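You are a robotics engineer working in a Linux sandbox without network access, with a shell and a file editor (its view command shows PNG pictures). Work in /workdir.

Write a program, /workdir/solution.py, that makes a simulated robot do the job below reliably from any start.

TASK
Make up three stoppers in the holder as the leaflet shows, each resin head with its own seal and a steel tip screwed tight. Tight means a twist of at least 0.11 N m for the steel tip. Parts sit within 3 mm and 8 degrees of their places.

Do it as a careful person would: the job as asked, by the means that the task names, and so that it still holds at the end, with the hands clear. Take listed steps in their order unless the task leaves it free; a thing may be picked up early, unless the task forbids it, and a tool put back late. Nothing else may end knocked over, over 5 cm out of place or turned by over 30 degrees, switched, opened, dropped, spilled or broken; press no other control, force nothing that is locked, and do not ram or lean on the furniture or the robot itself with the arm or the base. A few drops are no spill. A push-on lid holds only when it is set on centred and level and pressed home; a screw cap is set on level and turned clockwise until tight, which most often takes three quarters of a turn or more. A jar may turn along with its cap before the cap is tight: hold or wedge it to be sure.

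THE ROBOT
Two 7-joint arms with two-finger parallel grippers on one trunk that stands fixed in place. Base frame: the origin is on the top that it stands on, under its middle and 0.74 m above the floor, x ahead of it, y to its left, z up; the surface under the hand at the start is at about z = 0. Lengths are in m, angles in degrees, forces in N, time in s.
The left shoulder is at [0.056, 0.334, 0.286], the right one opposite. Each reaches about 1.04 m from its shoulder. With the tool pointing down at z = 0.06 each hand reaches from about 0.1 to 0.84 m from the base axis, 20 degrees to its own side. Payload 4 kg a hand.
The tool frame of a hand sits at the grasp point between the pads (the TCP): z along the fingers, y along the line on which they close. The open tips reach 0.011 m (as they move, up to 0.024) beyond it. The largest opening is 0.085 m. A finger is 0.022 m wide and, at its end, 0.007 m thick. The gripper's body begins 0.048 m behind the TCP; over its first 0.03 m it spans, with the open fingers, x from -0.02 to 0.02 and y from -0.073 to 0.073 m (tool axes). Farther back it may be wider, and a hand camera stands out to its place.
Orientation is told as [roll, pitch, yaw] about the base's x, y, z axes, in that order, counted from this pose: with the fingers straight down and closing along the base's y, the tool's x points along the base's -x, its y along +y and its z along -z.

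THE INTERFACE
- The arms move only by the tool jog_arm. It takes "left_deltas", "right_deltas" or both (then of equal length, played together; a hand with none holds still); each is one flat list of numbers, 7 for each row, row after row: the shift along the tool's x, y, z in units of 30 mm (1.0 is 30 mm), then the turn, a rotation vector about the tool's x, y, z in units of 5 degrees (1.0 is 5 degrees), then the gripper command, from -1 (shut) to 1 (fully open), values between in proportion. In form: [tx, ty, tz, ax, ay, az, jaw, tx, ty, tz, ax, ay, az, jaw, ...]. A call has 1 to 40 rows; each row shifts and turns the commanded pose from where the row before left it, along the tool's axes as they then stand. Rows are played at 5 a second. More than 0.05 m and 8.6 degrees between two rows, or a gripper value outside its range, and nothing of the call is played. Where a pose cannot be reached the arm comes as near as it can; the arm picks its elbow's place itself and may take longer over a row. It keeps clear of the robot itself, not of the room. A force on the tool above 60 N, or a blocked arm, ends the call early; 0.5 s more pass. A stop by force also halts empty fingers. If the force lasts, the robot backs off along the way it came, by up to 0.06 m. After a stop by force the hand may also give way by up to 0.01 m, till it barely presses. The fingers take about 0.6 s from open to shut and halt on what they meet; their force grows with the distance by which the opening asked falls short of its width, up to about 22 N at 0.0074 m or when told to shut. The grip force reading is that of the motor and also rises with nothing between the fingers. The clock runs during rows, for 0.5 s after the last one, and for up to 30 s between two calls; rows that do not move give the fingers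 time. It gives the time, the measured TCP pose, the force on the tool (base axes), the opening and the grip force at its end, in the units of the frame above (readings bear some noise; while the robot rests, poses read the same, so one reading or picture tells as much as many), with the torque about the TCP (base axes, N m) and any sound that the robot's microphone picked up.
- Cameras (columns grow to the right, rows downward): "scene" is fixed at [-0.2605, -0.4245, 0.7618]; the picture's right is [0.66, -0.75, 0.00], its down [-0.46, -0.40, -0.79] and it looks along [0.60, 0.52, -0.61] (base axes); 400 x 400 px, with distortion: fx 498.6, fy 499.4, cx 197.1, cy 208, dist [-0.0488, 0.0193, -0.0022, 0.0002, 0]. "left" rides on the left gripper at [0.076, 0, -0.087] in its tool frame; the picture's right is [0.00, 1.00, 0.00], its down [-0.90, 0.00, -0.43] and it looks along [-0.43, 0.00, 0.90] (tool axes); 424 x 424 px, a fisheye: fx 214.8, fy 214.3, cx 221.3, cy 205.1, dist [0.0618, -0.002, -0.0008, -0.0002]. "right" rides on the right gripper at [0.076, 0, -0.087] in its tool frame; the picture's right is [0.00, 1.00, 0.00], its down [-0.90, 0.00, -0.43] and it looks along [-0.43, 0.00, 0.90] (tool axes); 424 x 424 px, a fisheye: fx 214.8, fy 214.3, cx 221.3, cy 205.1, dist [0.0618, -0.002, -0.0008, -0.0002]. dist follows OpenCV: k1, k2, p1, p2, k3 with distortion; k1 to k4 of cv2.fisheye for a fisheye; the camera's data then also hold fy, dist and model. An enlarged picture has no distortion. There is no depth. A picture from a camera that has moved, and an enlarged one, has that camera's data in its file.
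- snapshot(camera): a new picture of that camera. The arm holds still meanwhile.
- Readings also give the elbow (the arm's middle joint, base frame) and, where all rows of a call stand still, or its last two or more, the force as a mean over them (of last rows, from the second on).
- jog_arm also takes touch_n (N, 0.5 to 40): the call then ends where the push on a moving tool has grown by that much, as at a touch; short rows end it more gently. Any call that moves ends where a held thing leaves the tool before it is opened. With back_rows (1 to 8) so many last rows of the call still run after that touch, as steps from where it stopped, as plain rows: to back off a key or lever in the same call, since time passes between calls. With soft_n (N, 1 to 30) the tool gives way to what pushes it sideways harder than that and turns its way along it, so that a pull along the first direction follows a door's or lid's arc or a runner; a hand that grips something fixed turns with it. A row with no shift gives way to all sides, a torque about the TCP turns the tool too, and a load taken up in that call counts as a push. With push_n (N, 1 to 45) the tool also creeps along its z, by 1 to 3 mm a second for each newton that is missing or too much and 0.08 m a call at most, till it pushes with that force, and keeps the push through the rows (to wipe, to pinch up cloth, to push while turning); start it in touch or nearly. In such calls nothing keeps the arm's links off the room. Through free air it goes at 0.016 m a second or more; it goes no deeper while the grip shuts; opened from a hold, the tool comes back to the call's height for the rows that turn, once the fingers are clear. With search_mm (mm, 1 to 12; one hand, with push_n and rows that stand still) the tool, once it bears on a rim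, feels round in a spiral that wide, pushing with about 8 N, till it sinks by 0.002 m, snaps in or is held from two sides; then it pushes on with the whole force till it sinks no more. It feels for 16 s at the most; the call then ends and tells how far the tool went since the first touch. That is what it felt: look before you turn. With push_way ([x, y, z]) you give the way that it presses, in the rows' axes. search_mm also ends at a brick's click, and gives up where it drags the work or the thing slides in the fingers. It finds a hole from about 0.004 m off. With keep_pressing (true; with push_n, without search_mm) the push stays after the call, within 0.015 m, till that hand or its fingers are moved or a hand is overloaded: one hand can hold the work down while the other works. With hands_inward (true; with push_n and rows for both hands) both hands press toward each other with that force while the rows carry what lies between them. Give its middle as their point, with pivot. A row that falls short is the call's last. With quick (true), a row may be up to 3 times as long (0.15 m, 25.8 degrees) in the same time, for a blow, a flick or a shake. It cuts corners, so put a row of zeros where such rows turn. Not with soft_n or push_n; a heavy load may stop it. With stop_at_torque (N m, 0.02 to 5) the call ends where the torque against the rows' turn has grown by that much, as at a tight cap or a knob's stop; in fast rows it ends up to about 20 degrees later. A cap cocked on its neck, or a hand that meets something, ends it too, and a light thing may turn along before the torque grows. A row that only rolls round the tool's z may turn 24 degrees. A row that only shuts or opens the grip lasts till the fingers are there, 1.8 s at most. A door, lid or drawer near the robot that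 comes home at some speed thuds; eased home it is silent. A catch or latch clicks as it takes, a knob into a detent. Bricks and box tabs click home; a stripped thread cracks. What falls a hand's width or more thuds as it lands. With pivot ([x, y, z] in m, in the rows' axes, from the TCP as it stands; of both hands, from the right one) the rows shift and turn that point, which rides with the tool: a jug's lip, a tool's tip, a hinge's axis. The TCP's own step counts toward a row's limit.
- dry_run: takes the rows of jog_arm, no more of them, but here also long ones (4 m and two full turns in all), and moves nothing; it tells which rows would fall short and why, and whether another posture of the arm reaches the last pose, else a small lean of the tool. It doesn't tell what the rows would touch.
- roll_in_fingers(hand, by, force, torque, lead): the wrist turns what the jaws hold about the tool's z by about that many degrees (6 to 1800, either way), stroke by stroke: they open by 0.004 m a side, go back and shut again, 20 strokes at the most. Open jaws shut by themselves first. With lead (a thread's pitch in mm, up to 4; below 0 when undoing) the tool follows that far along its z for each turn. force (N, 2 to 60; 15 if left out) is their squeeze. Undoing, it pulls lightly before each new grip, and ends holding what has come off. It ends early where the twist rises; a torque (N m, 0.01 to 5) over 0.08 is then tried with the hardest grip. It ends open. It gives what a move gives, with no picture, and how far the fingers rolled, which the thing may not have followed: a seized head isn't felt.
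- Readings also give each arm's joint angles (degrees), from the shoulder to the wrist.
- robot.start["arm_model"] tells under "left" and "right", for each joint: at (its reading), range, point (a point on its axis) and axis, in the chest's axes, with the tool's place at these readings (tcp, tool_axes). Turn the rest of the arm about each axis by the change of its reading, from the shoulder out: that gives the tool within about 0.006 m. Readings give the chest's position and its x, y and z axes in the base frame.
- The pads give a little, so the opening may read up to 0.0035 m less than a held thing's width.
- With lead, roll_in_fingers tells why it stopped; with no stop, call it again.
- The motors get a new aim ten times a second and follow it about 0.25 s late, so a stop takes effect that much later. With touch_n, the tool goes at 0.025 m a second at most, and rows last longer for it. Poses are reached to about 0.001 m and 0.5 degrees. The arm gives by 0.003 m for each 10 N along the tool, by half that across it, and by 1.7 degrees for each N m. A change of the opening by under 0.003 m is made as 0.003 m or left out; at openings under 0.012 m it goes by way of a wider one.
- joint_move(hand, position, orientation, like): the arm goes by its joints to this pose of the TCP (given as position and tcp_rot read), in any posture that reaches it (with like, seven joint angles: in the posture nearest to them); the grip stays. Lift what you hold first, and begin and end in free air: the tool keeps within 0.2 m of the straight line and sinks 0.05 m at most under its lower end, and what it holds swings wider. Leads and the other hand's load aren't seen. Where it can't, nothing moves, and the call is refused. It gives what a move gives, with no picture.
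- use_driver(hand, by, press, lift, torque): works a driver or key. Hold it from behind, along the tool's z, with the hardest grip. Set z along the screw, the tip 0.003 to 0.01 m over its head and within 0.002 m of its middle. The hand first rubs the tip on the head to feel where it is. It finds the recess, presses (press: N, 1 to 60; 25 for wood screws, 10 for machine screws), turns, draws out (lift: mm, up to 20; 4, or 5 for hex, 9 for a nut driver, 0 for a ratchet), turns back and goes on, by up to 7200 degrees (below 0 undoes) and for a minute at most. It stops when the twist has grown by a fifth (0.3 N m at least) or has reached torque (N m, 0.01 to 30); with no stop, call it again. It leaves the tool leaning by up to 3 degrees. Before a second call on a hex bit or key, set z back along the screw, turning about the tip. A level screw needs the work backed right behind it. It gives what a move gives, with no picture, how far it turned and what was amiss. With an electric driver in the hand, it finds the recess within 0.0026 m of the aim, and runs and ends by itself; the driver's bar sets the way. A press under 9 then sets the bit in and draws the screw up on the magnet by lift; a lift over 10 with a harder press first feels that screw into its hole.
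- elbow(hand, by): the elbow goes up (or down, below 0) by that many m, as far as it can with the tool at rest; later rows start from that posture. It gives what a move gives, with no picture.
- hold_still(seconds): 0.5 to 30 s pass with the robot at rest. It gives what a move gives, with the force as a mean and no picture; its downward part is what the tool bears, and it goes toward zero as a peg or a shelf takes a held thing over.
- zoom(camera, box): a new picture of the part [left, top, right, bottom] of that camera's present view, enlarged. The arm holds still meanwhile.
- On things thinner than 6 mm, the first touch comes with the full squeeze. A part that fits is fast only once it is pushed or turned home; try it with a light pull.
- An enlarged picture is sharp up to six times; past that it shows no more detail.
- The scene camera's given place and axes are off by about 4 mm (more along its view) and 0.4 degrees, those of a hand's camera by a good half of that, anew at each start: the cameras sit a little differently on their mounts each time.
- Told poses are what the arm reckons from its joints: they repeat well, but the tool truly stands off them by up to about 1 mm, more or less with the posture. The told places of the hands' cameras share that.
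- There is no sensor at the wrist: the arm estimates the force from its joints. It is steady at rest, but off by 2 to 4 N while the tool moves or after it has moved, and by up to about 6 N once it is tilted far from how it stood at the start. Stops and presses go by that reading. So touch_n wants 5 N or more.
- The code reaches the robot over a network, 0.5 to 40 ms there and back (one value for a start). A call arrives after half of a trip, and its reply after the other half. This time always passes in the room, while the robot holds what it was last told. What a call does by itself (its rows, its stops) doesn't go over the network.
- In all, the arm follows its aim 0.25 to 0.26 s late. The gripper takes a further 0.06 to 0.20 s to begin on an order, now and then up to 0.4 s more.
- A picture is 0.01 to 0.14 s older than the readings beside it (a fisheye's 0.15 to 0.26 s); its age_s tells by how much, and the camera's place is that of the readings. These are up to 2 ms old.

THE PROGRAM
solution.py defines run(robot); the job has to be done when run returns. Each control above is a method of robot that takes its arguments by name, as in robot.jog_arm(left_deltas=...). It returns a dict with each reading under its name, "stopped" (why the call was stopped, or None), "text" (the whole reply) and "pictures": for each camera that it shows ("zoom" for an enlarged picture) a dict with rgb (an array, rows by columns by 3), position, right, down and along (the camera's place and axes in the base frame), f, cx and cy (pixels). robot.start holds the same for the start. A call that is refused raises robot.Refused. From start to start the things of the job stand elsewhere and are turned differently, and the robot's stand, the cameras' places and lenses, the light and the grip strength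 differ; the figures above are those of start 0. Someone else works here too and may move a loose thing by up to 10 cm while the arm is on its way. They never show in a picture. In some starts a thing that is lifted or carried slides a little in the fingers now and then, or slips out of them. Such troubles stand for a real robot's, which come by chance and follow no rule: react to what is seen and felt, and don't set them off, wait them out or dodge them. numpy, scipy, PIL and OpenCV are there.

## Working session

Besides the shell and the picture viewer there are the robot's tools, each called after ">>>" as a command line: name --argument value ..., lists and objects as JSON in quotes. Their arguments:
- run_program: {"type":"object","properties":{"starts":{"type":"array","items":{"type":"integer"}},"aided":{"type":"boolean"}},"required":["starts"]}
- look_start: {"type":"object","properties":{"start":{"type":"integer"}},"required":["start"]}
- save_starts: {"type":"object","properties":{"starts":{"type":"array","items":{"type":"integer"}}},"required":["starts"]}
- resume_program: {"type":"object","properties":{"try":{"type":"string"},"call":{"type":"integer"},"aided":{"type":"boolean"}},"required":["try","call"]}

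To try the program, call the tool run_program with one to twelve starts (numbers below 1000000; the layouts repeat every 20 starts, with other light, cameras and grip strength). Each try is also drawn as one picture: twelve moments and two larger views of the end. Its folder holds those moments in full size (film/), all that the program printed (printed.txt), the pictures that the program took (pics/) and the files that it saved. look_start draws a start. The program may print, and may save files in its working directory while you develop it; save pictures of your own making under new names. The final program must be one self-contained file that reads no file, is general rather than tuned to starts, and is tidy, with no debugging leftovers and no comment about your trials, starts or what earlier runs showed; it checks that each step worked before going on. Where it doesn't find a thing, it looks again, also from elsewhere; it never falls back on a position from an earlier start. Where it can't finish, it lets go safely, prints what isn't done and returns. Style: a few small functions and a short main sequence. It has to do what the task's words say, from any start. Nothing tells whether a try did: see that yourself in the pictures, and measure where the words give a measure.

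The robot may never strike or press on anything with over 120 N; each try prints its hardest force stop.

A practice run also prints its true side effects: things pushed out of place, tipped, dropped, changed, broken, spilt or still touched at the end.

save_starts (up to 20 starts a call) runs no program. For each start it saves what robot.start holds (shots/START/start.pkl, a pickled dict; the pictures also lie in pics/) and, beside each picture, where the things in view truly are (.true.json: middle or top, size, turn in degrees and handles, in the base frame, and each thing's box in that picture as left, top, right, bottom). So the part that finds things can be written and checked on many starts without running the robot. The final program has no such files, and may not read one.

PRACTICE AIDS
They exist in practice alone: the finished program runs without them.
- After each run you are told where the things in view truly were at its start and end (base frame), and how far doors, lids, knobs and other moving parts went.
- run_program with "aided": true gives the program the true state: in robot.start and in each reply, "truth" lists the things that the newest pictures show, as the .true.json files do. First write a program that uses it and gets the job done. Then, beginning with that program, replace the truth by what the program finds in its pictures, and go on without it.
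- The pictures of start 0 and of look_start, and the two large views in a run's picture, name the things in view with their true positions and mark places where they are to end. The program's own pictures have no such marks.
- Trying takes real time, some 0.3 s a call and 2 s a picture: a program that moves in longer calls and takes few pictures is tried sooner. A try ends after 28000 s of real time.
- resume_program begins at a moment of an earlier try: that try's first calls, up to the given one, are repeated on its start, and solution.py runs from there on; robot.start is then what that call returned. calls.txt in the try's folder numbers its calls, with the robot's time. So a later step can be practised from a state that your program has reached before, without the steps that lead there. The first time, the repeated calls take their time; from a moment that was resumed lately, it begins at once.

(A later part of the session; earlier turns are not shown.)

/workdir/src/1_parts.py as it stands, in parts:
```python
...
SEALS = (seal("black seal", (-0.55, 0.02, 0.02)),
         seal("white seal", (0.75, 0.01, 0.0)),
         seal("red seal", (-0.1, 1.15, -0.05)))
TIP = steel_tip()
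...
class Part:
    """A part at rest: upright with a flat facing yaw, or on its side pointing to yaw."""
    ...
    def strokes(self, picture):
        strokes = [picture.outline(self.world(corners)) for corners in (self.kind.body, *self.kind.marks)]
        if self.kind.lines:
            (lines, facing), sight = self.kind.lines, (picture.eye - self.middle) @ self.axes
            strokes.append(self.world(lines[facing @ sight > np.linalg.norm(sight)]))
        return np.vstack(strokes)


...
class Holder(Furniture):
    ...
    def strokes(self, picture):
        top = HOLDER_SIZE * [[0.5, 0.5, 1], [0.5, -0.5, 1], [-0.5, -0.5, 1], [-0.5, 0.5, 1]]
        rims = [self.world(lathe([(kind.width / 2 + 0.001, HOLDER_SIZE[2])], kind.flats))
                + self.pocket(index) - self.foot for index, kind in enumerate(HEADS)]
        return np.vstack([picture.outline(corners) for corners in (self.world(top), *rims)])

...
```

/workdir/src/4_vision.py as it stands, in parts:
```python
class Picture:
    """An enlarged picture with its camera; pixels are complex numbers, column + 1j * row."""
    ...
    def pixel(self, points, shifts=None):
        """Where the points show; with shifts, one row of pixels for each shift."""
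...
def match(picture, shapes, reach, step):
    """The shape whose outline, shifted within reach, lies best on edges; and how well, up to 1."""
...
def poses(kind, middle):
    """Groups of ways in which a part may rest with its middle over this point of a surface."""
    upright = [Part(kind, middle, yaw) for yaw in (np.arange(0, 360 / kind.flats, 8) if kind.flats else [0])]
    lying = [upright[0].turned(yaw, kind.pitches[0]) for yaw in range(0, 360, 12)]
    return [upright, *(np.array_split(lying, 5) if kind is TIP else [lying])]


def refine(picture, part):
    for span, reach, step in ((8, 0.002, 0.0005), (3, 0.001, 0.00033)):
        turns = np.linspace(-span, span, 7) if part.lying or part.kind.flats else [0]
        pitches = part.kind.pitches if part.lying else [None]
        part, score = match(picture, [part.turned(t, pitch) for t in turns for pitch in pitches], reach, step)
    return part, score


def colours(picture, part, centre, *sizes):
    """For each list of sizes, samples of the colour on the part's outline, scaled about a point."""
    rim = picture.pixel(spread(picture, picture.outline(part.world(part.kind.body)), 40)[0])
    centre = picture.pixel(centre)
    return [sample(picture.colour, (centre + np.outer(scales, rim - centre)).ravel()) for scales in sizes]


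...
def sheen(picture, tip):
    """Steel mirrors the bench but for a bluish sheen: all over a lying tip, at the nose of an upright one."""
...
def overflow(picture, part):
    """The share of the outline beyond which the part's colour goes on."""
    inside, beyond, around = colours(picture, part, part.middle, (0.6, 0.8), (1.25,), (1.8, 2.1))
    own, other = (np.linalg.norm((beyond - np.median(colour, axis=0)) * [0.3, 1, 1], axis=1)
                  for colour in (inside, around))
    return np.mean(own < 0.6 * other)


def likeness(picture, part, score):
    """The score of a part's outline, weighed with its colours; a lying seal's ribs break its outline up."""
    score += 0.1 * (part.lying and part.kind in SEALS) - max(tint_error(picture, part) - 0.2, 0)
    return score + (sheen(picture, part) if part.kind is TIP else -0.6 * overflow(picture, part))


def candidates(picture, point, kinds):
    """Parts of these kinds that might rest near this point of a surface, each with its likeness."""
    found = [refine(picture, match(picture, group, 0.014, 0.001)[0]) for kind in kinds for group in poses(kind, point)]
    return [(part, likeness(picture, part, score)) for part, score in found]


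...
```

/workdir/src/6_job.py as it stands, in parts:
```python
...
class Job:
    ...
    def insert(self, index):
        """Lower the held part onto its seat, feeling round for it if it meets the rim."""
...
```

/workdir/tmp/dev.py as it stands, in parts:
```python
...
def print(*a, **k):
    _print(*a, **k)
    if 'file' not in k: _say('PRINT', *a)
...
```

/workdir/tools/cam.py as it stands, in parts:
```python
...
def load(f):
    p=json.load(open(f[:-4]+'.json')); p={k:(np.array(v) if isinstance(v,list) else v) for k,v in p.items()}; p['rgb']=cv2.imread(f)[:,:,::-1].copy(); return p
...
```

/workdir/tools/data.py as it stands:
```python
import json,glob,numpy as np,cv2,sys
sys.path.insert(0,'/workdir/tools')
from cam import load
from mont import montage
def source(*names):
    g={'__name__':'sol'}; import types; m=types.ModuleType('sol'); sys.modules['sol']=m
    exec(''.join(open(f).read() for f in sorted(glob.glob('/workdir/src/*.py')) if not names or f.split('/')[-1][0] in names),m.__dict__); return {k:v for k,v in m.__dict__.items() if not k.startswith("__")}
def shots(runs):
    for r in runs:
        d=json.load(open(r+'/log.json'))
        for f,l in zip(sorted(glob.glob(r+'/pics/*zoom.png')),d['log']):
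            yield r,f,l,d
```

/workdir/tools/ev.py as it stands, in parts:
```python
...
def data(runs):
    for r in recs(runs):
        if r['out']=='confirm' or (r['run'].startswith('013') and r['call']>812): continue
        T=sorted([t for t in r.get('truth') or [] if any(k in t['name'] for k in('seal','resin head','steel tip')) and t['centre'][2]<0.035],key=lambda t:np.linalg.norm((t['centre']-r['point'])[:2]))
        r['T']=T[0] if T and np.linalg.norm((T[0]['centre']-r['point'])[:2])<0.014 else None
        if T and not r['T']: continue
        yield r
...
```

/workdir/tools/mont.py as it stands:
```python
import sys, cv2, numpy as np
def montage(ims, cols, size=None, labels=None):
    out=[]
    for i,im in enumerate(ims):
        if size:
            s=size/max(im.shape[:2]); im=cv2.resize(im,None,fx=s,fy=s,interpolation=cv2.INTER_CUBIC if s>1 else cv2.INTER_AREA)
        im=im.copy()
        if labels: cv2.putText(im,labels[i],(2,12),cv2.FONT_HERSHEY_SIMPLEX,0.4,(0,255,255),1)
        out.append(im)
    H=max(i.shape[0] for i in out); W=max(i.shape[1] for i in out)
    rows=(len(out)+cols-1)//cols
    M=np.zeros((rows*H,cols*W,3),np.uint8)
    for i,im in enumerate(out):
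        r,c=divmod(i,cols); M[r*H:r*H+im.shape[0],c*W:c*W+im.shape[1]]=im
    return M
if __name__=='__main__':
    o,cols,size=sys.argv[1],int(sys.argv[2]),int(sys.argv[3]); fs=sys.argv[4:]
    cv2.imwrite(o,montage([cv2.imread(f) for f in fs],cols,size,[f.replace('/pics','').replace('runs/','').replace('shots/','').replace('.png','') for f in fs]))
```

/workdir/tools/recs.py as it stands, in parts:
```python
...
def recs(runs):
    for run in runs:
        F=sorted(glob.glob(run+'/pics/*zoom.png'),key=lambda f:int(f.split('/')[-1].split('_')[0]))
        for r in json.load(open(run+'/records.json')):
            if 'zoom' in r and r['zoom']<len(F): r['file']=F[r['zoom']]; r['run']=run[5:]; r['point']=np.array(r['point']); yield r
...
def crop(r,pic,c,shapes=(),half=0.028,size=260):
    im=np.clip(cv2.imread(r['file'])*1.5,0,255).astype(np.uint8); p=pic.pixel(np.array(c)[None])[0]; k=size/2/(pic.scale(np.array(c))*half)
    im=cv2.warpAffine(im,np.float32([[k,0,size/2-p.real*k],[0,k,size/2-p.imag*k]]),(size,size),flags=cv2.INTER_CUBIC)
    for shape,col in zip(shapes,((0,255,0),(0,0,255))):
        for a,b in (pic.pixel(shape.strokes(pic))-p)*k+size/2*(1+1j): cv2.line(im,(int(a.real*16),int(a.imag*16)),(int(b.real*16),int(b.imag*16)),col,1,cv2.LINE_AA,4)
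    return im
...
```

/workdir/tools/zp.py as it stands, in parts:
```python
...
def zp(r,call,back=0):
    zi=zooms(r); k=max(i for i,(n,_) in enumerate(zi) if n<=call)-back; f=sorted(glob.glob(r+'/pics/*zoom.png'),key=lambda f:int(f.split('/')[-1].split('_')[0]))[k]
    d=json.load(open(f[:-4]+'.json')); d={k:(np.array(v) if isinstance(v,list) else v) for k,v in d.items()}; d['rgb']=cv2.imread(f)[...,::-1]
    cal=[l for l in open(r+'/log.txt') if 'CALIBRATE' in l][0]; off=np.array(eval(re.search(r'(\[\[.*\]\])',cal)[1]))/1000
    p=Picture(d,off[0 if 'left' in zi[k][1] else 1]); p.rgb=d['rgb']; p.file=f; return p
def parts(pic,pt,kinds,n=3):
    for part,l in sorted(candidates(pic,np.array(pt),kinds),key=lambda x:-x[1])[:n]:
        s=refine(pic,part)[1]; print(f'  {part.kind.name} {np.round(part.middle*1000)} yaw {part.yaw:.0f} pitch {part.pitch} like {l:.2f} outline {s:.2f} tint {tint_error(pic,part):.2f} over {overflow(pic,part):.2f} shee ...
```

```bash
cd /workdir; f(){ grep -v "joint_move\|SCAN\|jog_arm\|-> None  " ; }; echo 14; awk '/TEST DROP steel/{p=1} p' runs/026_start14/log.txt | f | cut -c1-230 | head -42; echo 3;  awk '/TEST DROP black/{p=1} p' runs/026_start3/log.txt | f | cut -c1-200 | head -14; echo 6; awk '/TEST DROP black/{p=1} p' runs/026_start6/log.txt | f | cut -c1-200 | head -8;  awk '/TEST DROP white/{p=1} p' runs/026_start6/log.txt | f | cut -c1-200 | head -10
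```

```text
14
[322] PRINT Trying again: TEST DROP steel tip 0.015.
[359] IDENTIFY at [643.4, -442.2, 0.0] -> None TRUE lid [665.0, -455.0, 173.0] -115.0 0 TRUE spray can [665.0, -455.0, 89.0] -115.0 0 cpu 0.5
[380] IDENTIFY at [366.4, -10.2, 0.0] -> None TRUE steel tip [340.0, 4.0, 42.0] -117.0 0 cpu 0.4
[389] IDENTIFY at [265.4, 416.8, 0.0] -> None TRUE thumb nut [265.0, 420.0, 8.0] 90.0 0 cpu 0.5
[400] IDENTIFY at [434.4, 460.8, 0.0] -> None TRUE pouring funnel [440.0, 460.0, 27.0] 90.0 0 TRUE funnel block [440.0, 460.0, 10.0] -90.0 0 cpu 0.5
[448] SEARCH_HOLDER steel tip 0.25 -> steel tip [320.9, 134.3, 35.0] yaw 270 pitch 13 TRUE [('steel tip', [320.0, 97.0, 78.0], 0), ('steel tip', [340.0, 4.0, 42.0], 0), ('steel tip', [131.0, -237.0, 9.0], 103)] cpu 4.7
[456] PRINT Trying again: the fingers did not close on the steel tip.
[499] IDENTIFY at [366.4, -8.2, 0.0] -> None TRUE steel tip [340.0, 4.0, 42.0] -117.0 0 cpu 0.8
[592] SEARCH_HOLDER steel tip 0.25 -> steel tip [341.7, 4.5, 41.5] yaw 0 pitch None TRUE [('steel tip', [320.0, 97.0, 78.0], 0), ('steel tip', [340.0, 4.0, 42.0], 0), ('steel tip', [131.0, -237.0, 9.0], 103)] cpu 5.0
[605] PUT_DOWN steel tip [199.4, 24.8, 15.5] yaw 20 pitch None tilt 0 cpu 0.0
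[609] IDENTIFY at [199.4, 24.8, 0.0] -> steel tip [198.9, 26.5, 15.5] yaw 0 pitch None score 0.36 TRUE steel tip [198.0, 25.0, 16.0] -97.0 0 cpu 0.3
[616] INSERT steel tip [319.4, 24.8, 81.5] yaw 0 pitch None aim [319.4, 24.8, 91.9] cpu 0.2
[617] roll_in_fingers right {'by': 900, 'torque': 0.16} t=1235 [319.6, 24.8, 89.5] [0, -1, 120] w 29.1 F [-2.2, -1.1, -1.5]  
[617]     fingers rolled: 900.0 | strokes: 6 [71.0, 34.8, 25.8, 106.8, -22.2, 42.6, -92.6]
[618] roll_in_fingers right {'by': 900, 'torque': 0.16} t=1261 [319.7, 24.2, 88.7] [-1, 0, 161] w 29.1 F [-1.0, 0.0, -0.9] the twist at the wrist rose to the torque asked for 
[618]     fingers rolled: 191.0 | strokes: 4 | stopped: the twist at the wrist rose to the torque asked for [61.7, 33.5, 12.3, 106.4, -11.4, 40.6, -62.1]
[621] CONFIRM steel tip [0.2, 0.0, 0.0] 0.59 tint 0.08
[621] ADD DONE steel tip 1 cpu 51.7
[635] IDENTIFY at [131.1, -237.5, 0.0] -> steel tip [131.1, -237.0, 8.8] yaw 218 pitch 22 score 0.51 TRUE steel tip [131.0, -237.0, 9.0] -92.0 103 cpu 0.2
[644] PUT_DOWN steel tip [184.3, -155.2, 9.0] yaw 180 pitch 13 tilt -10 cpu 0.0
[650] IDENTIFY at [184.3, -155.2, 0.0] -> steel tip [183.3, -155.2, 9.0] yaw 178 pitch 13 score 0.30 TRUE steel tip [184.0, -156.0, 9.0] -131.0 103 cpu 0.3
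[655] PRINT Trying again: the part slipped in the fingers.
[675] IDENTIFY at [439.4, -114.2, 0.0] -> steel tip [435.7, -110.2, 9.3] yaw 139 pitch 8 score 0.65 TRUE steel tip [435.0, -110.0, 9.0] -8.0 99 cpu 0.7
[679] IDENTIFY at [435.7, -110.2, 0.0] -> steel tip [436.0, -108.7, 9.3] yaw 140 pitch 8 score 0.43 TRUE steel tip [435.0, -110.0, 9.0] -8.0 99 cpu 0.2
[689] PUT_DOWN steel tip [352.1, -170.1, 9.3] yaw 80 pitch 8 tilt 0 cpu 0.0
[694] IDENTIFY at [352.1, -170.1, 0.0] -> steel tip [348.1, -169.1, 9.3] yaw 78 pitch 8 score 0.39 TRUE steel tip [347.0, -169.0, 9.0] -25.0 98 cpu 0.2
[701] PRINT Trying again: the part slipped in the fingers.
[706] IDENTIFY at [220.4, -282.2, 0.0] -> steel tip [215.9, -281.7, 9.0] yaw 196 pitch 13 score 0.52 TRUE steel tip [215.0, -282.0, 9.0] 93.0 112 cpu 0.7
[718] IDENTIFY at [215.9, -281.7, 0.0] -> steel tip [213.9, -282.7, 8.8] yaw 196 pitch 22 score 0.55 TRUE steel tip [215.0, -282.0, 9.0] 93.0 112 cpu 0.2
[728] PUT_DOWN steel tip [247.8, -175.5, 9.0] yaw 140 pitch 13 tilt -0 cpu 0.0
[734] IDENTIFY at [247.8, -175.5, 0.0] -> None TRUE steel tip [254.0, -172.0, 9.0] 13.0 103 cpu 0.2
[734] PRINT Trying again: the steel tip is no longer where it was.
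[744] IDENTIFY at [255.4, -176.2, 0.0] -> steel tip [253.0, -172.4, 9.3] yaw 143 pitch 8 score 0.66 TRUE steel tip [254.0, -172.0, 9.0] 13.0 103 cpu 0.6
[754] IDENTIFY at [253.0, -172.4, 0.0] -> None TRUE steel tip [254.0, -172.0, 9.0] 13.0 103 cpu 0.2
[754] PRINT Trying again: the steel tip is no longer where it was.
[759] IDENTIFY at [256.4, -175.2, 0.0] -> None TRUE steel tip [254.0, -172.0, 9.0] 13.0 103 cpu 0.8
[843] IDENTIFY at [645.4, -442.2, 0.0] -> None TRUE lid [665.0, -455.0, 173.0] -115.0 0 TRUE spray can [665.0, -455.0, 89.0] -115.0 0 cpu 0.6
[901] SEARCH_HOLDER steel tip 0.25 -> None TRUE [('steel tip', [320.0, 97.0, 78.0], 0), ('steel tip', [320.0, 25.0, 78.0], 0), ('steel tip', [254.0, -172.0, 9.0], 103)] cpu 4.9
[905] IDENTIFY at [256.4, -175.2, 0.0] -> steel tip [253.0, -172.5, 9.0] yaw 143 pitch 13 score 0.42 TRUE steel tip [254.0, -172.0, 9.0] 13.0 103 cpu 0.9
[910] IDENTIFY at [253.0, -172.5, 0.0] -> None TRUE steel tip [254.0, -172.0, 9.0] 13.0 103 cpu 0.2
[910] PRINT Trying again: the steel tip is no longer where it was.
[915] IDENTIFY at [256.4, -175.2, 0.0] -> None TRUE steel tip [254.0, -172.0, 9.0] 13.0 103 cpu 0.7
3
[402] PRINT Trying again: TEST DROP black seal 0.0.
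[413] IDENTIFY at [-55.4, 37.7, 0.0] -> black seal [-47.4, 29.7, 11.5] yaw 269 pitch 0 score 0.46  cpu 0.5
[417] IDENTIFY at [248.1, -89.1, 0.0] -> steel tip [246.4, -90.0, 8.8] yaw 327 pitch 22 score 0.50 TRUE steel tip [247.0, -90.0, 9.0] 16.0 103 cpu 0.2
[426] PUT_DOWN steel tip [214.8, -70.5, 9.0] yaw 340 pitch 13 tilt 0 cpu 0.0
[432] IDENTIFY at [214.8, -70.5, 0.0] -> steel tip [212.3, -71.0, 9.3] yaw 336 pitch 8 score 0.60 TRUE steel tip [214.0, -70.0, 9.0] 29.0 103 cpu 0.2
[445] PUT_DOWN steel tip [200.6, 24.7, 15.5] yaw 320 pitch None tilt -38 cpu 0.4
[451] IDENTIFY at [200.6, 24.7, 0.0] -> steel tip [200.4, 23.7, 15.5] yaw 0 pitch None score 0.61 TRUE steel tip [201.0, 24.0, 16.0] 122.0 0 cpu 0.1
[460] PUT_DOWN steel tip [200.6, 24.7, 15.5] yaw 320 pitch None tilt 0 cpu 0.0
[464] IDENTIFY at [200.6, 24.7, 0.0] -> steel tip [201.1, 23.5, 15.5] yaw 0 pitch None score 0.61 TRUE steel tip [201.0, 24.0, 16.0] 122.0 0 cpu 0.1
[473] PUT_DOWN steel tip [200.6, 24.7, 15.5] yaw 320 pitch None tilt 0 cpu 0.0
[477] IDENTIFY at [200.6, 24.7, 0.0] -> steel tip [199.6, 24.7, 15.5] yaw 0 pitch None score 0.67 TRUE steel tip [200.0, 25.0, 16.0] 122.0 0 cpu 0.1
[486] PUT_DOWN steel tip [200.6, 24.7, 15.5] yaw 320 pitch None tilt 0 cpu 0.0
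[490] IDENTIFY at [200.6, 24.7, 0.0] -> steel tip [198.8, 25.0, 15.5] yaw 0 pitch None score 0.66 TRUE steel tip [199.0, 25.0, 16.0] 122.0 0 cpu 0.1
[499] PUT_DOWN steel tip [200.6, 24.7, 15.5] yaw 320 pitch None tilt 0 cpu 0.0
6
[774] PRINT Trying again: TEST DROP black seal 0.0.
[885] SEARCH_HOLDER black seal 0.25 -> black seal [268.7, -79.5, 37.5] yaw 94 pitch 0 TRUE [('ribbed se', [268.0, -50.0, 75.0], 26), ('ribbed se', [113.0, -169.0, 11.0], 0), ('ribbed se', [414.0, -91.
[892] PRINT Trying again: the fingers did not close on the black seal.
[984] IDENTIFY at [594.2, -591.7, 0.0] -> None TRUE lid [615.0, -605.0, 173.0] -115.0 0 TRUE spray can [615.0, -605.0, 89.0] -115.0 0 cpu 0.7
[995] SEARCH_HOLDER black seal 0.25 -> None TRUE [('ribbed se', [268.0, -50.0, 75.0], 25), ('ribbed se', [113.0, -169.0, 11.0], 0), ('ribbed se', [414.0, -91.0, 11.0], 0)] cpu 2.4
[999] IDENTIFY at [113.2, -170.7, 0.0] -> white seal [113.9, -169.5, 11.0] yaw 0 pitch None score 0.66 TRUE ribbed seal [113.0, -169.0, 11.0] -34.0 0 cpu 0.5
[1004] IDENTIFY at [414.2, -89.7, 0.0] -> red seal [414.4, -90.2, 11.0] yaw 0 pitch None score 0.78 TRUE ribbed seal [414.0, -91.0, 11.0] 46.0 0 cpu 0.7
[1005] IDENTIFY at [390.2, 78.3, 0.0] -> steel tip [379.1, 88.3, 9.3] yaw 153 pitch 8 score 0.53 TRUE steel tip [380.0, 90.0, 9.0] 150.0 98 cpu 0.7
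[2353] PRINT Trying again: TEST DROP white seal 0.01.
[2357] IDENTIFY at [208.2, -47.7, 0.0] -> white seal [207.7, -47.5, 11.5] yaw 271 pitch 0 score 0.62 TRUE ribbed seal [208.0, -48.0, 11.0] 1.0 90 cpu 0.5
[2361] IDENTIFY at [207.7, -47.5, 0.0] -> None TRUE ribbed seal [208.0, -48.0, 11.0] 1.0 90 cpu 0.1
[2361] PRINT Trying again: the white seal is no longer where it was.
[2365] IDENTIFY at [207.2, -48.7, 0.0] -> white seal [207.7, -47.2, 11.5] yaw 91 pitch 0 score 0.53 TRUE ribbed seal [208.0, -48.0, 11.0] 1.0 90 cpu 0.5
[2370] IDENTIFY at [207.7, -47.2, 0.0] -> None TRUE ribbed seal [208.0, -48.0, 11.0] 1.0 90 cpu 0.1
[2370] PRINT Trying again: the white seal is no longer where it was.
[2374] IDENTIFY at [207.2, -48.7, 0.0] -> white seal [207.9, -47.2, 11.5] yaw 91 pitch 0 score 0.57 TRUE ribbed seal [208.0, -48.0, 11.0] 1.0 90 cpu 0.4
[2379] IDENTIFY at [207.9, -47.2, 0.0] -> None TRUE ribbed seal [208.0, -48.0, 11.0] 1.0 90 cpu 0.1
[2379] PRINT Trying again: the white seal is no longer where it was.
```

```bash
cd /workdir && cat > tmp/v.py <<'EOF'
import sys; sys.path.insert(0,'tools')
from zp import *
from mont import montage
ims=[];lab=[]
for r,c,pt,k in (('026_start14',734,[.2478,-.1755,0],[TIP]),('026_start14',754,[.253,-.1724,0],[TIP]),('026_start14',759,[.2564,-.1752,0],[TIP]),('026_start14',650,[.1843,-.1552,0],[TIP]),('026_start6',2361,[.2077,-.0475,0],[SEALS[1]]),('026_start6',2370,[.2077,-.0475,0],[SEALS[1]]),('026_start3',413,[-.0554,.0377,0],[SEALS[0]]),('024_start19',843,[-.053,-.123,0],[SEALS[1]]),('026_start14',609,[.1994,.0248,0],[TIP])):
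    p=zp('runs/'+r,c); print(r,c); parts(p,pt,k,2); im=np.ascontiguousarray(p.rgb[...,::-1]); part=max(candidates(p,np.array(pt),k),key=lambda x:x[1])[0]
    for a,b in p.pixel(part.strokes(p))[::2]: cv2.circle(im,(int(a.real),int(a.imag)),1,(0,255,0),-1)
    ims.append(im); lab.append(f'{r} {c}')
cv2.imwrite('tmp/m.png',montage(ims,3,400,lab))
EOF
python3 tmp/v.py
```

```text
026_start14 734
  steel tip [ 256. -169.    9.] yaw 141 pitch 8 like 0.27 outline 0.49 tint 0.45 over 0.00 sheen 0.03
  steel tip [ 256. -169.    9.] yaw 141 pitch 8 like 0.26 outline 0.48 tint 0.45 over 0.00 sheen 0.03
026_start14 754
  steel tip [ 262. -164.    9.] yaw 7 pitch 13 like 0.26 outline 0.22 tint 0.18 over 0.17 sheen 0.03
  steel tip [ 256. -169.    9.] yaw 144 pitch 13 like 0.25 outline 0.50 tint 0.48 over 0.00 sheen 0.03
026_start14 759
  steel tip [ 252. -174.    9.] yaw 144 pitch 13 like 0.27 outline 0.49 tint 0.46 over 0.10 sheen 0.03
  steel tip [ 251. -176.    9.] yaw 142 pitch 13 like 0.26 outline 0.47 tint 0.44 over 0.15 sheen 0.03
026_start14 650
  steel tip [ 182. -153.    9.] yaw 178 pitch 22 like 0.33 outline 0.56 tint 0.47 over 0.00 sheen 0.03
  steel tip [ 172. -169.    9.] yaw 123 pitch 22 like 0.06 outline 0.16 tint 0.12 over 0.40 sheen -0.10
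026_start6 2361
  white seal [206. -44.  12.] yaw 92 pitch 0 like 0.22 outline 0.26 tint 0.34 over 0.00 sheen 0.03
  white seal [210. -44.  11.] yaw 0 pitch None like -0.02 outline 0.15 tint 0.37 over 0.00 sheen -0.14
026_start6 2370
  white seal [205. -44.  12.] yaw 267 pitch 0 like 0.23 outline 0.27 tint 0.35 over 0.00 sheen 0.03
  white seal [210. -44.  11.] yaw 0 pitch None like -0.01 outline 0.15 tint 0.37 over 0.00 sheen -0.14
026_start3 413
  black seal [-47.  30.  12.] yaw 269 pitch 0 like 0.47 outline 0.44 tint 0.27 over 0.00 sheen 0.03
  black seal [-46.  30.  11.] yaw 0 pitch None like 0.06 outline 0.13 tint 0.27 over 0.00 sheen 0.02
024_start19 843
  white seal [ -50. -124.   12.] yaw 5 pitch 0 like 0.24 outline 0.49 tint 0.25 over 0.47 sheen 0.03
  white seal [ -50. -124.   11.] yaw 0 pitch None like 0.11 outline 0.40 tint 0.25 over 0.38 sheen -0.20
026_start14 609
  steel tip [199.  26.  16.] yaw 0 pitch None like 0.36 outline 0.27 tint 0.10 over 0.00 sheen 0.10
  steel tip [204.  25.   9.] yaw 329 pitch 22 like 0.28 outline 0.25 tint 0.06 over 0.00 sheen 0.03
```

View /workdir/tmp/m.png

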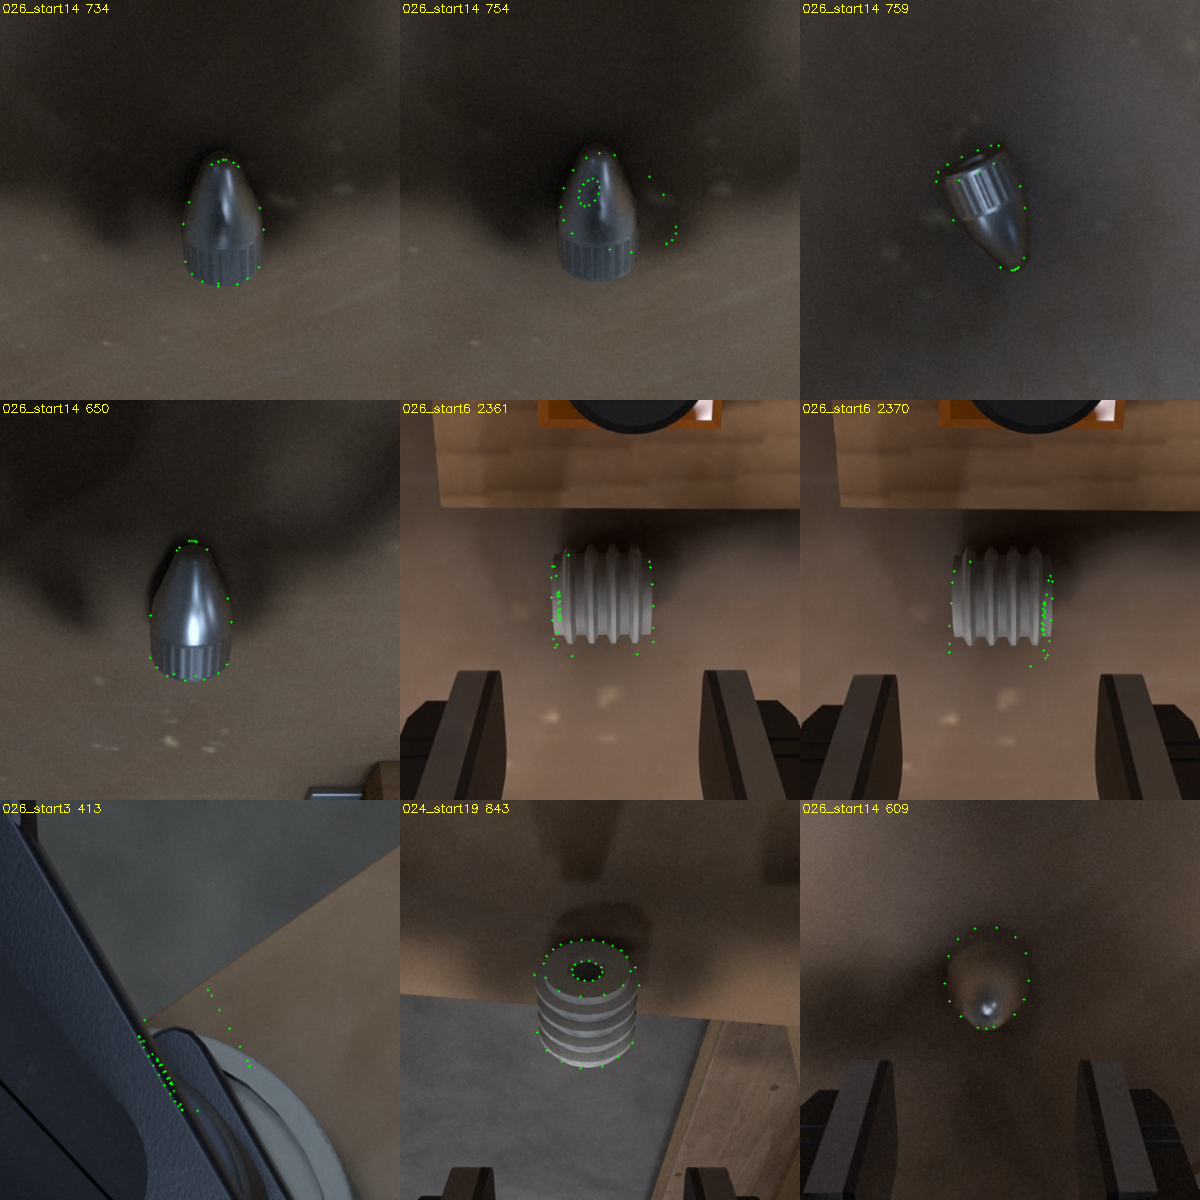

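```bash
cd /workdir && cat tools/recs.py; cat > tmp/tint.py <<'EOF'
import sys; sys.path.insert(0,'tools')
from ev import *
import pickle
runs=sorted(r for r in glob.glob('runs/*') if os.path.exists(r+'/records.json') and r[5:8]>='019')
out=[];cnt=defaultdict(int)
for r in data(runs):
    t=r['T']
    cat=(t['name'][-4:]+('L' if t['tilt']>20 and t['tilt']<160 else 'U')) if t else 'none'
    key=(r['run'],cat,tuple(np.round(r['point'][:2]/0.01)),len(r['kinds']))
    cnt[key]+=1
    if cnt[key]>2: continue
    r['cat']=cat; out.append(r)
pickle.dump(out,open('tmp/recs.pkl','wb'))
from collections import Counter; print(Counter((r['cat'],len(r['kinds'])) for r in out))
EOF
python3 tmp/tint.py
```

```text
import sys; sys.path.insert(0,'/workdir/tmp')
from t1 import *
def recs(runs):
    for run in runs:
        F=sorted(glob.glob(run+'/pics/*zoom.png'),key=lambda f:int(f.split('/')[-1].split('_')[0]))
        for r in json.load(open(run+'/records.json')):
            if 'zoom' in r and r['zoom']<len(F): r['file']=F[r['zoom']]; r['run']=run[5:]; r['point']=np.array(r['point']); yield r
def picture(r):
    p=Picture(load(r['file']),np.zeros(3)); p.eye=np.array(r['eye']); return p
def crop(r,pic,c,shapes=(),half=0.028,size=260):
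    im=np.clip(cv2.imread(r['file'])*1.5,0,255).astype(np.uint8); p=pic.pixel(np.array(c)[None])[0]; k=size/2/(pic.scale(np.array(c))*half)
    im=cv2.warpAffine(im,np.float32([[k,0,size/2-p.real*k],[0,k,size/2-p.imag*k]]),(size,size),flags=cv2.INTER_CUBIC)
    for shape,col in zip(shapes,((0,255,0),(0,0,255))):
        for a,b in (pic.pixel(shape.strokes(pic))-p)*k+size/2*(1+1j): cv2.line(im,(int(a.real*16),int(a.imag*16)),(int(b.real*16),int(b.imag*16)),col,1,cv2.LINE_AA,4)
    return im
KINDS={k.name:k for k in (*HEADS,*SEALS,TIP)}
Counter({('none', 7): 792, (' tipL', 1): 171, (' tipL', 7): 128, ('headU', 1): 116, ('headU', 7): 106, ('sealU', 1): 105, ('sealU', 7): 103, (' tipU', 1): 82, ('sealL', 1): 31, ('sealL', 7): 18, ('none', 1): 15, (' tipU', 7): 5, ('headL', 7): 2, ('headL', 1): 2})
```

```bash
cd /workdir && cat > tmp/feat.py <<'EOF'
import sys,os; os.environ['OMP_NUM_THREADS']='1'; sys.path.insert(0,'tools')
from recs import *
import sol,pickle
from multiprocessing import Pool
cv2.setNumThreads(1)
R=pickle.load(open('tmp/recs.pkl','rb'))
def pic_of(r):
    p=sol.Picture(load(r['file']),np.zeros(3)); p.eye=np.array(r['eye']); return p
def tint(picture,part):
    inside, around = sol.colours(picture, part, part.middle, np.linspace(0.5, 0.95, 6), (1.5, 1.8, 2.1))
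    strength = np.linalg.norm(inside[:, 1:], axis=1)
    return np.r_[np.median(inside[:, 0]) - np.median(around[:, 0]), np.median(inside[strength >= np.quantile(strength, 0.75), 1:], axis=0), np.median(inside[:,1:],axis=0), np.median(around[:,1:],axis=0)]
K={k.name:k for k in sol.KINDS}
def work(r):
    p=pic_of(r); out=[]
    for k in r['kinds']:
        if 'head' in k and len(r['kinds'])>1 and not r['cat'].startswith('head'): continue
        for g in sol.poses(K[k],r['point']):
            part,s=sol.refine(p,sol.match(p,g,0.014,0.001)[0])
            out.append(dict(kind=k,lying=part.lying,foot=part.foot,yaw=part.yaw,pitch=part.pitch,mid=part.middle,outline=s,tint=tint(p,part),sheen=sol.sheen(p,part),over=sol.overflow(p,part),like=sol.likeness(p,part,s)))
    return out
if __name__=='__main__':
    with Pool(2) as P: F=P.map(work,R,8)
    pickle.dump(F,open('tmp/feat.pkl','wb'))
EOF
time python3 tmp/feat.py; cat > tmp/an.py <<'EOF'
import pickle,numpy as np
R=pickle.load(open('tmp/recs.pkl','rb')); F=pickle.load(open('tmp/feat.pkl','rb'))
np.set_printoptions(precision=2,suppress=True,linewidth=150)
for cat in (' tipL',' tipU'):
    v=[]
    for r,f in zip(R,F):
        if r['cat']==cat:
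            c=[c for c in f if c['kind']=='steel tip' and c['lying']==(cat[-1]=='L') and np.linalg.norm((c['mid']-r['T']['centre'])[:2])<0.004]
            if c: c=max(c,key=lambda c:c['outline']); v.append([*c['tint'],c['outline'],c['sheen'],c['like']])
            else: print('no cand',cat,r['run'],r['call'],r['kinds'][:2],r['T']['centre'])
    print(cat,len(v),'bright rg bg | med rg bg | around rg bg | outline sheen like'); print(np.quantile(v,[0,0.02,0.1,0.5,0.9,0.98,1],axis=0))
EOF
python3 tmp/an.py
```

```text
no cand  tipL 019_start17 462 ['steel tip'] [0.312, -0.464, 0.009]
 tipL 298 bright rg bg | med rg bg | around rg bg | outline sheen like
[[-0.43 -0.13 -0.36 -0.06 -0.22  0.05 -0.36  0.33  0.03  0.2 ]
 [-0.41 -0.11 -0.32 -0.04 -0.17  0.08 -0.28  0.4   0.03  0.35]
 [-0.34  0.14 -0.27  0.   -0.14  0.13 -0.25  0.46  0.03  0.47]
 [-0.12  0.2  -0.21  0.08 -0.06  0.18 -0.18  0.59  0.03  0.61]
 [ 0.19  0.24 -0.15  0.16  0.01  0.23 -0.12  0.67  0.03  0.7 ]
 [ 0.34  0.28  0.12  0.2   0.04  0.26 -0.08  0.7   0.03  0.73]
 [ 0.48  0.36  0.14  0.22  0.07  0.36 -0.03  0.74  0.03  0.77]]
 tipU 87 bright rg bg | med rg bg | around rg bg | outline sheen like
[[-0.43  0.1  -0.44  0.07 -0.38  0.07 -0.32  0.21  0.01  0.31]
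 [-0.41  0.16 -0.41  0.13 -0.36  0.1  -0.28  0.27  0.03  0.36]
 [-0.36  0.17 -0.35  0.14 -0.3   0.13 -0.26  0.33  0.06  0.4 ]
 [-0.15  0.23 -0.27  0.2  -0.22  0.17 -0.19  0.45  0.1   0.52]
 [-0.02  0.28 -0.24  0.24 -0.18  0.23 -0.14  0.55  0.1   0.63]
 [ 0.04  0.37 -0.22  0.34 -0.17  0.3  -0.11  0.57  0.1   0.67]
 [ 0.1   0.4  -0.14  0.36 -0.1   0.34 -0.06  0.6   0.1   0.7 ]]
real	4m44.142s
user	8m59.660s
sys	0m12.555s
```

```bash
cd /workdir && cat > tmp/an.py <<'EOF'
import pickle,numpy as np,sys
sys.path.insert(0,'tools'); from data import source; source(); import sol
from collections import defaultdict
R=pickle.load(open('tmp/recs.pkl','rb')); F=pickle.load(open('tmp/feat.pkl','rb')); K={k.name:k for k in sol.KINDS}
np.set_printoptions(precision=2,suppress=True,linewidth=150)
def like(c,tip=(-0.2,0.2,-0.2),tol=0.2,bonus=0.1):
    k=K[c['kind']]; T=k is sol.TIP
    e=np.linalg.norm((c['tint'][:3]-(tip if T else k.tint))*[0.1 if k in sol.HEADS else 0.3,1,1])
    return c['outline']+bonus*(c['lying'] and k in sol.SEALS)-max(e-(tol if T else 0.2),0)+(c['sheen'] if T else -0.6*c['over'])
def report(f,show=None):
    G=defaultdict(list)
    for r,cs in zip(R,F):
        s=np.array([f(c) for c in cs]); tag=r['run'][:3]+r['run'][9:]+':'+str(r['call'])
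        if r['cat']=='none': G['none',len(r['kinds'])].append((s.max(),0,tag+cs[s.argmax()]['kind'][:3]+'UL'[cs[s.argmax()]['lying']])); continue
        ok=np.array([c['kind'][-3:]==r['cat'][1:4] and c['lying']==(r['cat'][-1]=='L') and np.linalg.norm((c['mid']-r['T']['centre'])[:2])<0.005 for c in cs])
        if ok.any(): G[r['cat'],len(r['kinds'])].append((s[ok].max(),s[ok].max()-s[~ok].max() if (~ok).any() else 1,tag))
    for k,v in sorted(G.items()):
        if show and not any(x in k[0] for x in show): continue
        a=np.array([x[:2] for x in v])
        if k[0]=='none': print(' ',k,len(v),[(round(float(x[0]),2),x[2]) for x in sorted(v)[::-1][:6]])
        else: print(' ',k,len(v),'score',np.quantile(a[:,0],[0,.05,.5]),'lead',np.quantile(a[:,1],[0,.05,.5]),v[a[:,0].argmin()][2],v[a[:,1].argmin()][2])
if __name__=='__main__':
    report(like)
    print('B'); report(lambda c:like(c,(-0.1,0.12,-0.12),0.35),('tip','none','sealL'))
EOF
python3 tmp/an.py
```

```text
  (' tipL', 1) 171 score [0.2  0.39 0.59] lead [-0.21  0.03  0.25] 02614:754 01917:462
  (' tipL', 7) 128 score [0.25 0.47 0.64] lead [-0.08  0.15  0.25] 02614:759 02614:759
  (' tipU', 1) 82 score [0.31 0.37 0.52] lead [-0.01  0.05  0.2 ] 02614:274 0194:275
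  (' tipU', 7) 5 score [0.55 0.56 0.61] lead [0.25 0.25 0.28] 02419:1136 0197:397
  ('headU', 1) 116 score [0.32 0.44 0.61] lead [0.12 0.21 0.41] 02414:132 02214:120
  ('headU', 7) 106 score [0.3  0.42 0.65] lead [0.02 0.32 0.45] 02216:251 02318:72
  ('none', 1) 15 [(0.75, '02115:1504redU'), (0.67, '02115:1807steU'), (0.42, '02116:353squU'), (0.39, '02115:1243eigL'), (0.27, '02115:534eigL'), (0.27, '02116:229squU')]
  ('none', 7) 792 [(0.48, '02614:1572blaL'), (0.46, '0263:413blaL'), (0.46, '01918:681redL'), (0.41, '0263:118blaL'), (0.38, '02415:1708blaL'), (0.37, '02215:160steL')]
  ('sealL', 1) 30 score [0.26 0.29 0.67] lead [0.15 0.22 0.35] 0266:2370 02215:682
  ('sealL', 7) 17 score [0.51 0.51 0.6 ] lead [0.06 0.08 0.25] 02419:761 0266:2365
  ('sealU', 1) 105 score [0.57 0.66 0.73] lead [0.06 0.11 0.23] 02614:182 02318:232
  ('sealU', 7) 103 score [0.63 0.67 0.77] lead [0.08 0.18 0.28] 02216:65 02317:54
B
  (' tipL', 1) 171 score [0.29 0.45 0.59] lead [-0.28  0.04  0.23] 01917:462 01917:462
  (' tipL', 7) 128 score [0.42 0.49 0.64] lead [0.12 0.17 0.25] 0197:59 02614:759
  (' tipU', 1) 82 score [0.31 0.37 0.52] lead [-0.01  0.05  0.2 ] 02614:274 0194:275
  (' tipU', 7) 5 score [0.55 0.56 0.61] lead [0.25 0.25 0.28] 02419:1136 0197:397
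  ('none', 1) 15 [(0.75, '02115:1504redU'), (0.67, '02115:1807steU'), (0.42, '02116:353squU'), (0.39, '02115:1243eigL'), (0.27, '02115:534eigL'), (0.27, '02116:229squU')]
  ('none', 7) 792 [(0.48, '02614:1572blaL'), (0.46, '0263:413blaL'), (0.46, '01918:681redL'), (0.41, '0263:118blaL'), (0.38, '02415:1708blaL'), (0.37, '02215:160steL')]
  ('sealL', 1) 30 score [0.26 0.29 0.67] lead [0.15 0.22 0.35] 0266:2370 02215:682
  ('sealL', 7) 17 score [0.51 0.51 0.6 ] lead [0.06 0.07 0.25] 02419:761 0266:2365
```

```bash
cd /workdir && cat > tmp/v2.py <<'EOF'
import sys; sys.path.insert(0,'tmp'); sys.path.insert(0,'tools')
from an import *
from feat import pic_of
from recs import crop
import cv2
from mont import montage
f=lambda c:like(c,(-0.1,0.12,-0.12),0.35)
items=[]
for r,cs in zip(R,F):
    if r['cat']=='headU':
        c=max([c for c in cs if not c['lying'] and c['kind'][:3]==r['T']['name'][:3]] or cs,key=f); items.append((f(c),r,c))
low=sorted(items,key=lambda x:x[0])[:10]
fp=sorted([(f(max(cs,key=f)),r,max(cs,key=f)) for r,cs in zip(R,F) if r['cat']=='none' and len(r['kinds'])>1],key=lambda x:-x[0])[:5]
ims=[];lab=[]
for s,r,c in low+fp:
    part=sol.Part(K[c['kind']],c['foot'],c['yaw'],c['pitch']); p=pic_of(r); ims.append(crop(r,p,part.middle,[part],0.04)); lab.append(f"{r['run'][:3]+r['run'][9:]}:{r['call']} {s:.2f}")
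    print(lab[-1],c['kind'],len(r['kinds']),f"out {c['outline']:.2f} over {c['over']:.2f}",c['tint'][:3],K[c['kind']].tint,np.round(r['point']*1000))
cv2.imwrite('tmp/m.png',montage(ims,5,None,lab))
EOF
python3 tmp/v2.py
```

```text
02216:251 0.30 square head 7 out 0.70 over 0.00 [-0.31  0.6  -1.69] (0.1, 0.58, -1.1) [198. -25.   0.]
02414:132 0.32 eight-sided head 1 out 0.42 over 0.00 [-0.27  0.66  0.96] (0.1, 0.52, 0.7) [363. 174.   0.]
01910:60 0.32 square head 7 out 0.52 over 0.00 [-0.22  0.61 -1.49] (0.1, 0.58, -1.1) [371. -14.   0.]
02214:120 0.37 eight-sided head 1 out 0.46 over 0.00 [-0.35  0.65  0.96] (0.1, 0.52, 0.7) [353. 220.   0.]
01918:75 0.38 square head 1 out 0.62 over 0.00 [-0.38  0.61 -1.54] (0.1, 0.58, -1.1) [87. 17.  0.]
02318:72 0.40 square head 7 out 0.49 over 0.00 [ 0.02  0.55 -0.81] (0.1, 0.58, -1.1) [93. 19.  0.]
02414:58 0.40 eight-sided head 7 out 0.50 over 0.00 [-0.25  0.64  0.97] (0.1, 0.52, 0.7) [349. 213.   0.]
02614:102 0.41 six-sided head 1 out 0.51 over 0.00 [-0.39 -1.34  0.07] (0.0, -1.05, 0.02) [422.  41.   0.]
01910:320 0.41 square head 7 out 0.62 over 0.00 [-0.14  0.61 -1.51] (0.1, 0.58, -1.1) [373.   2.   0.]
02614:57 0.42 eight-sided head 7 out 0.52 over 0.00 [-0.26  0.64  0.97] (0.1, 0.52, 0.7) [349. 213.   0.]
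02614:1572 0.48 black seal 7 out 0.41 over 0.05 [-0.75  0.1  -0.16] (-0.55, 0.02, 0.02) [ -71. -206.    0.]
0263:413 0.46 black seal 7 out 0.43 over 0.00 [-0.09 -0.13  0.19] (-0.55, 0.02, 0.02) [-55.  38.   0.]
01918:681 0.46 red seal 7 out 0.36 over 0.00 [ 0.19  1.02 -0.04] (-0.1, 1.15, -0.05) [ 503. -387.    0.]
0263:118 0.41 black seal 7 out 0.39 over 0.10 [-0.72  0.13 -0.17] (-0.55, 0.02, 0.02) [ -78. -219.    0.]
02415:1708 0.38 black seal 7 out 0.42 over 0.10 [-0.45  0.17 -0.22] (-0.55, 0.02, 0.02) [ 60. -19.   0.]
```

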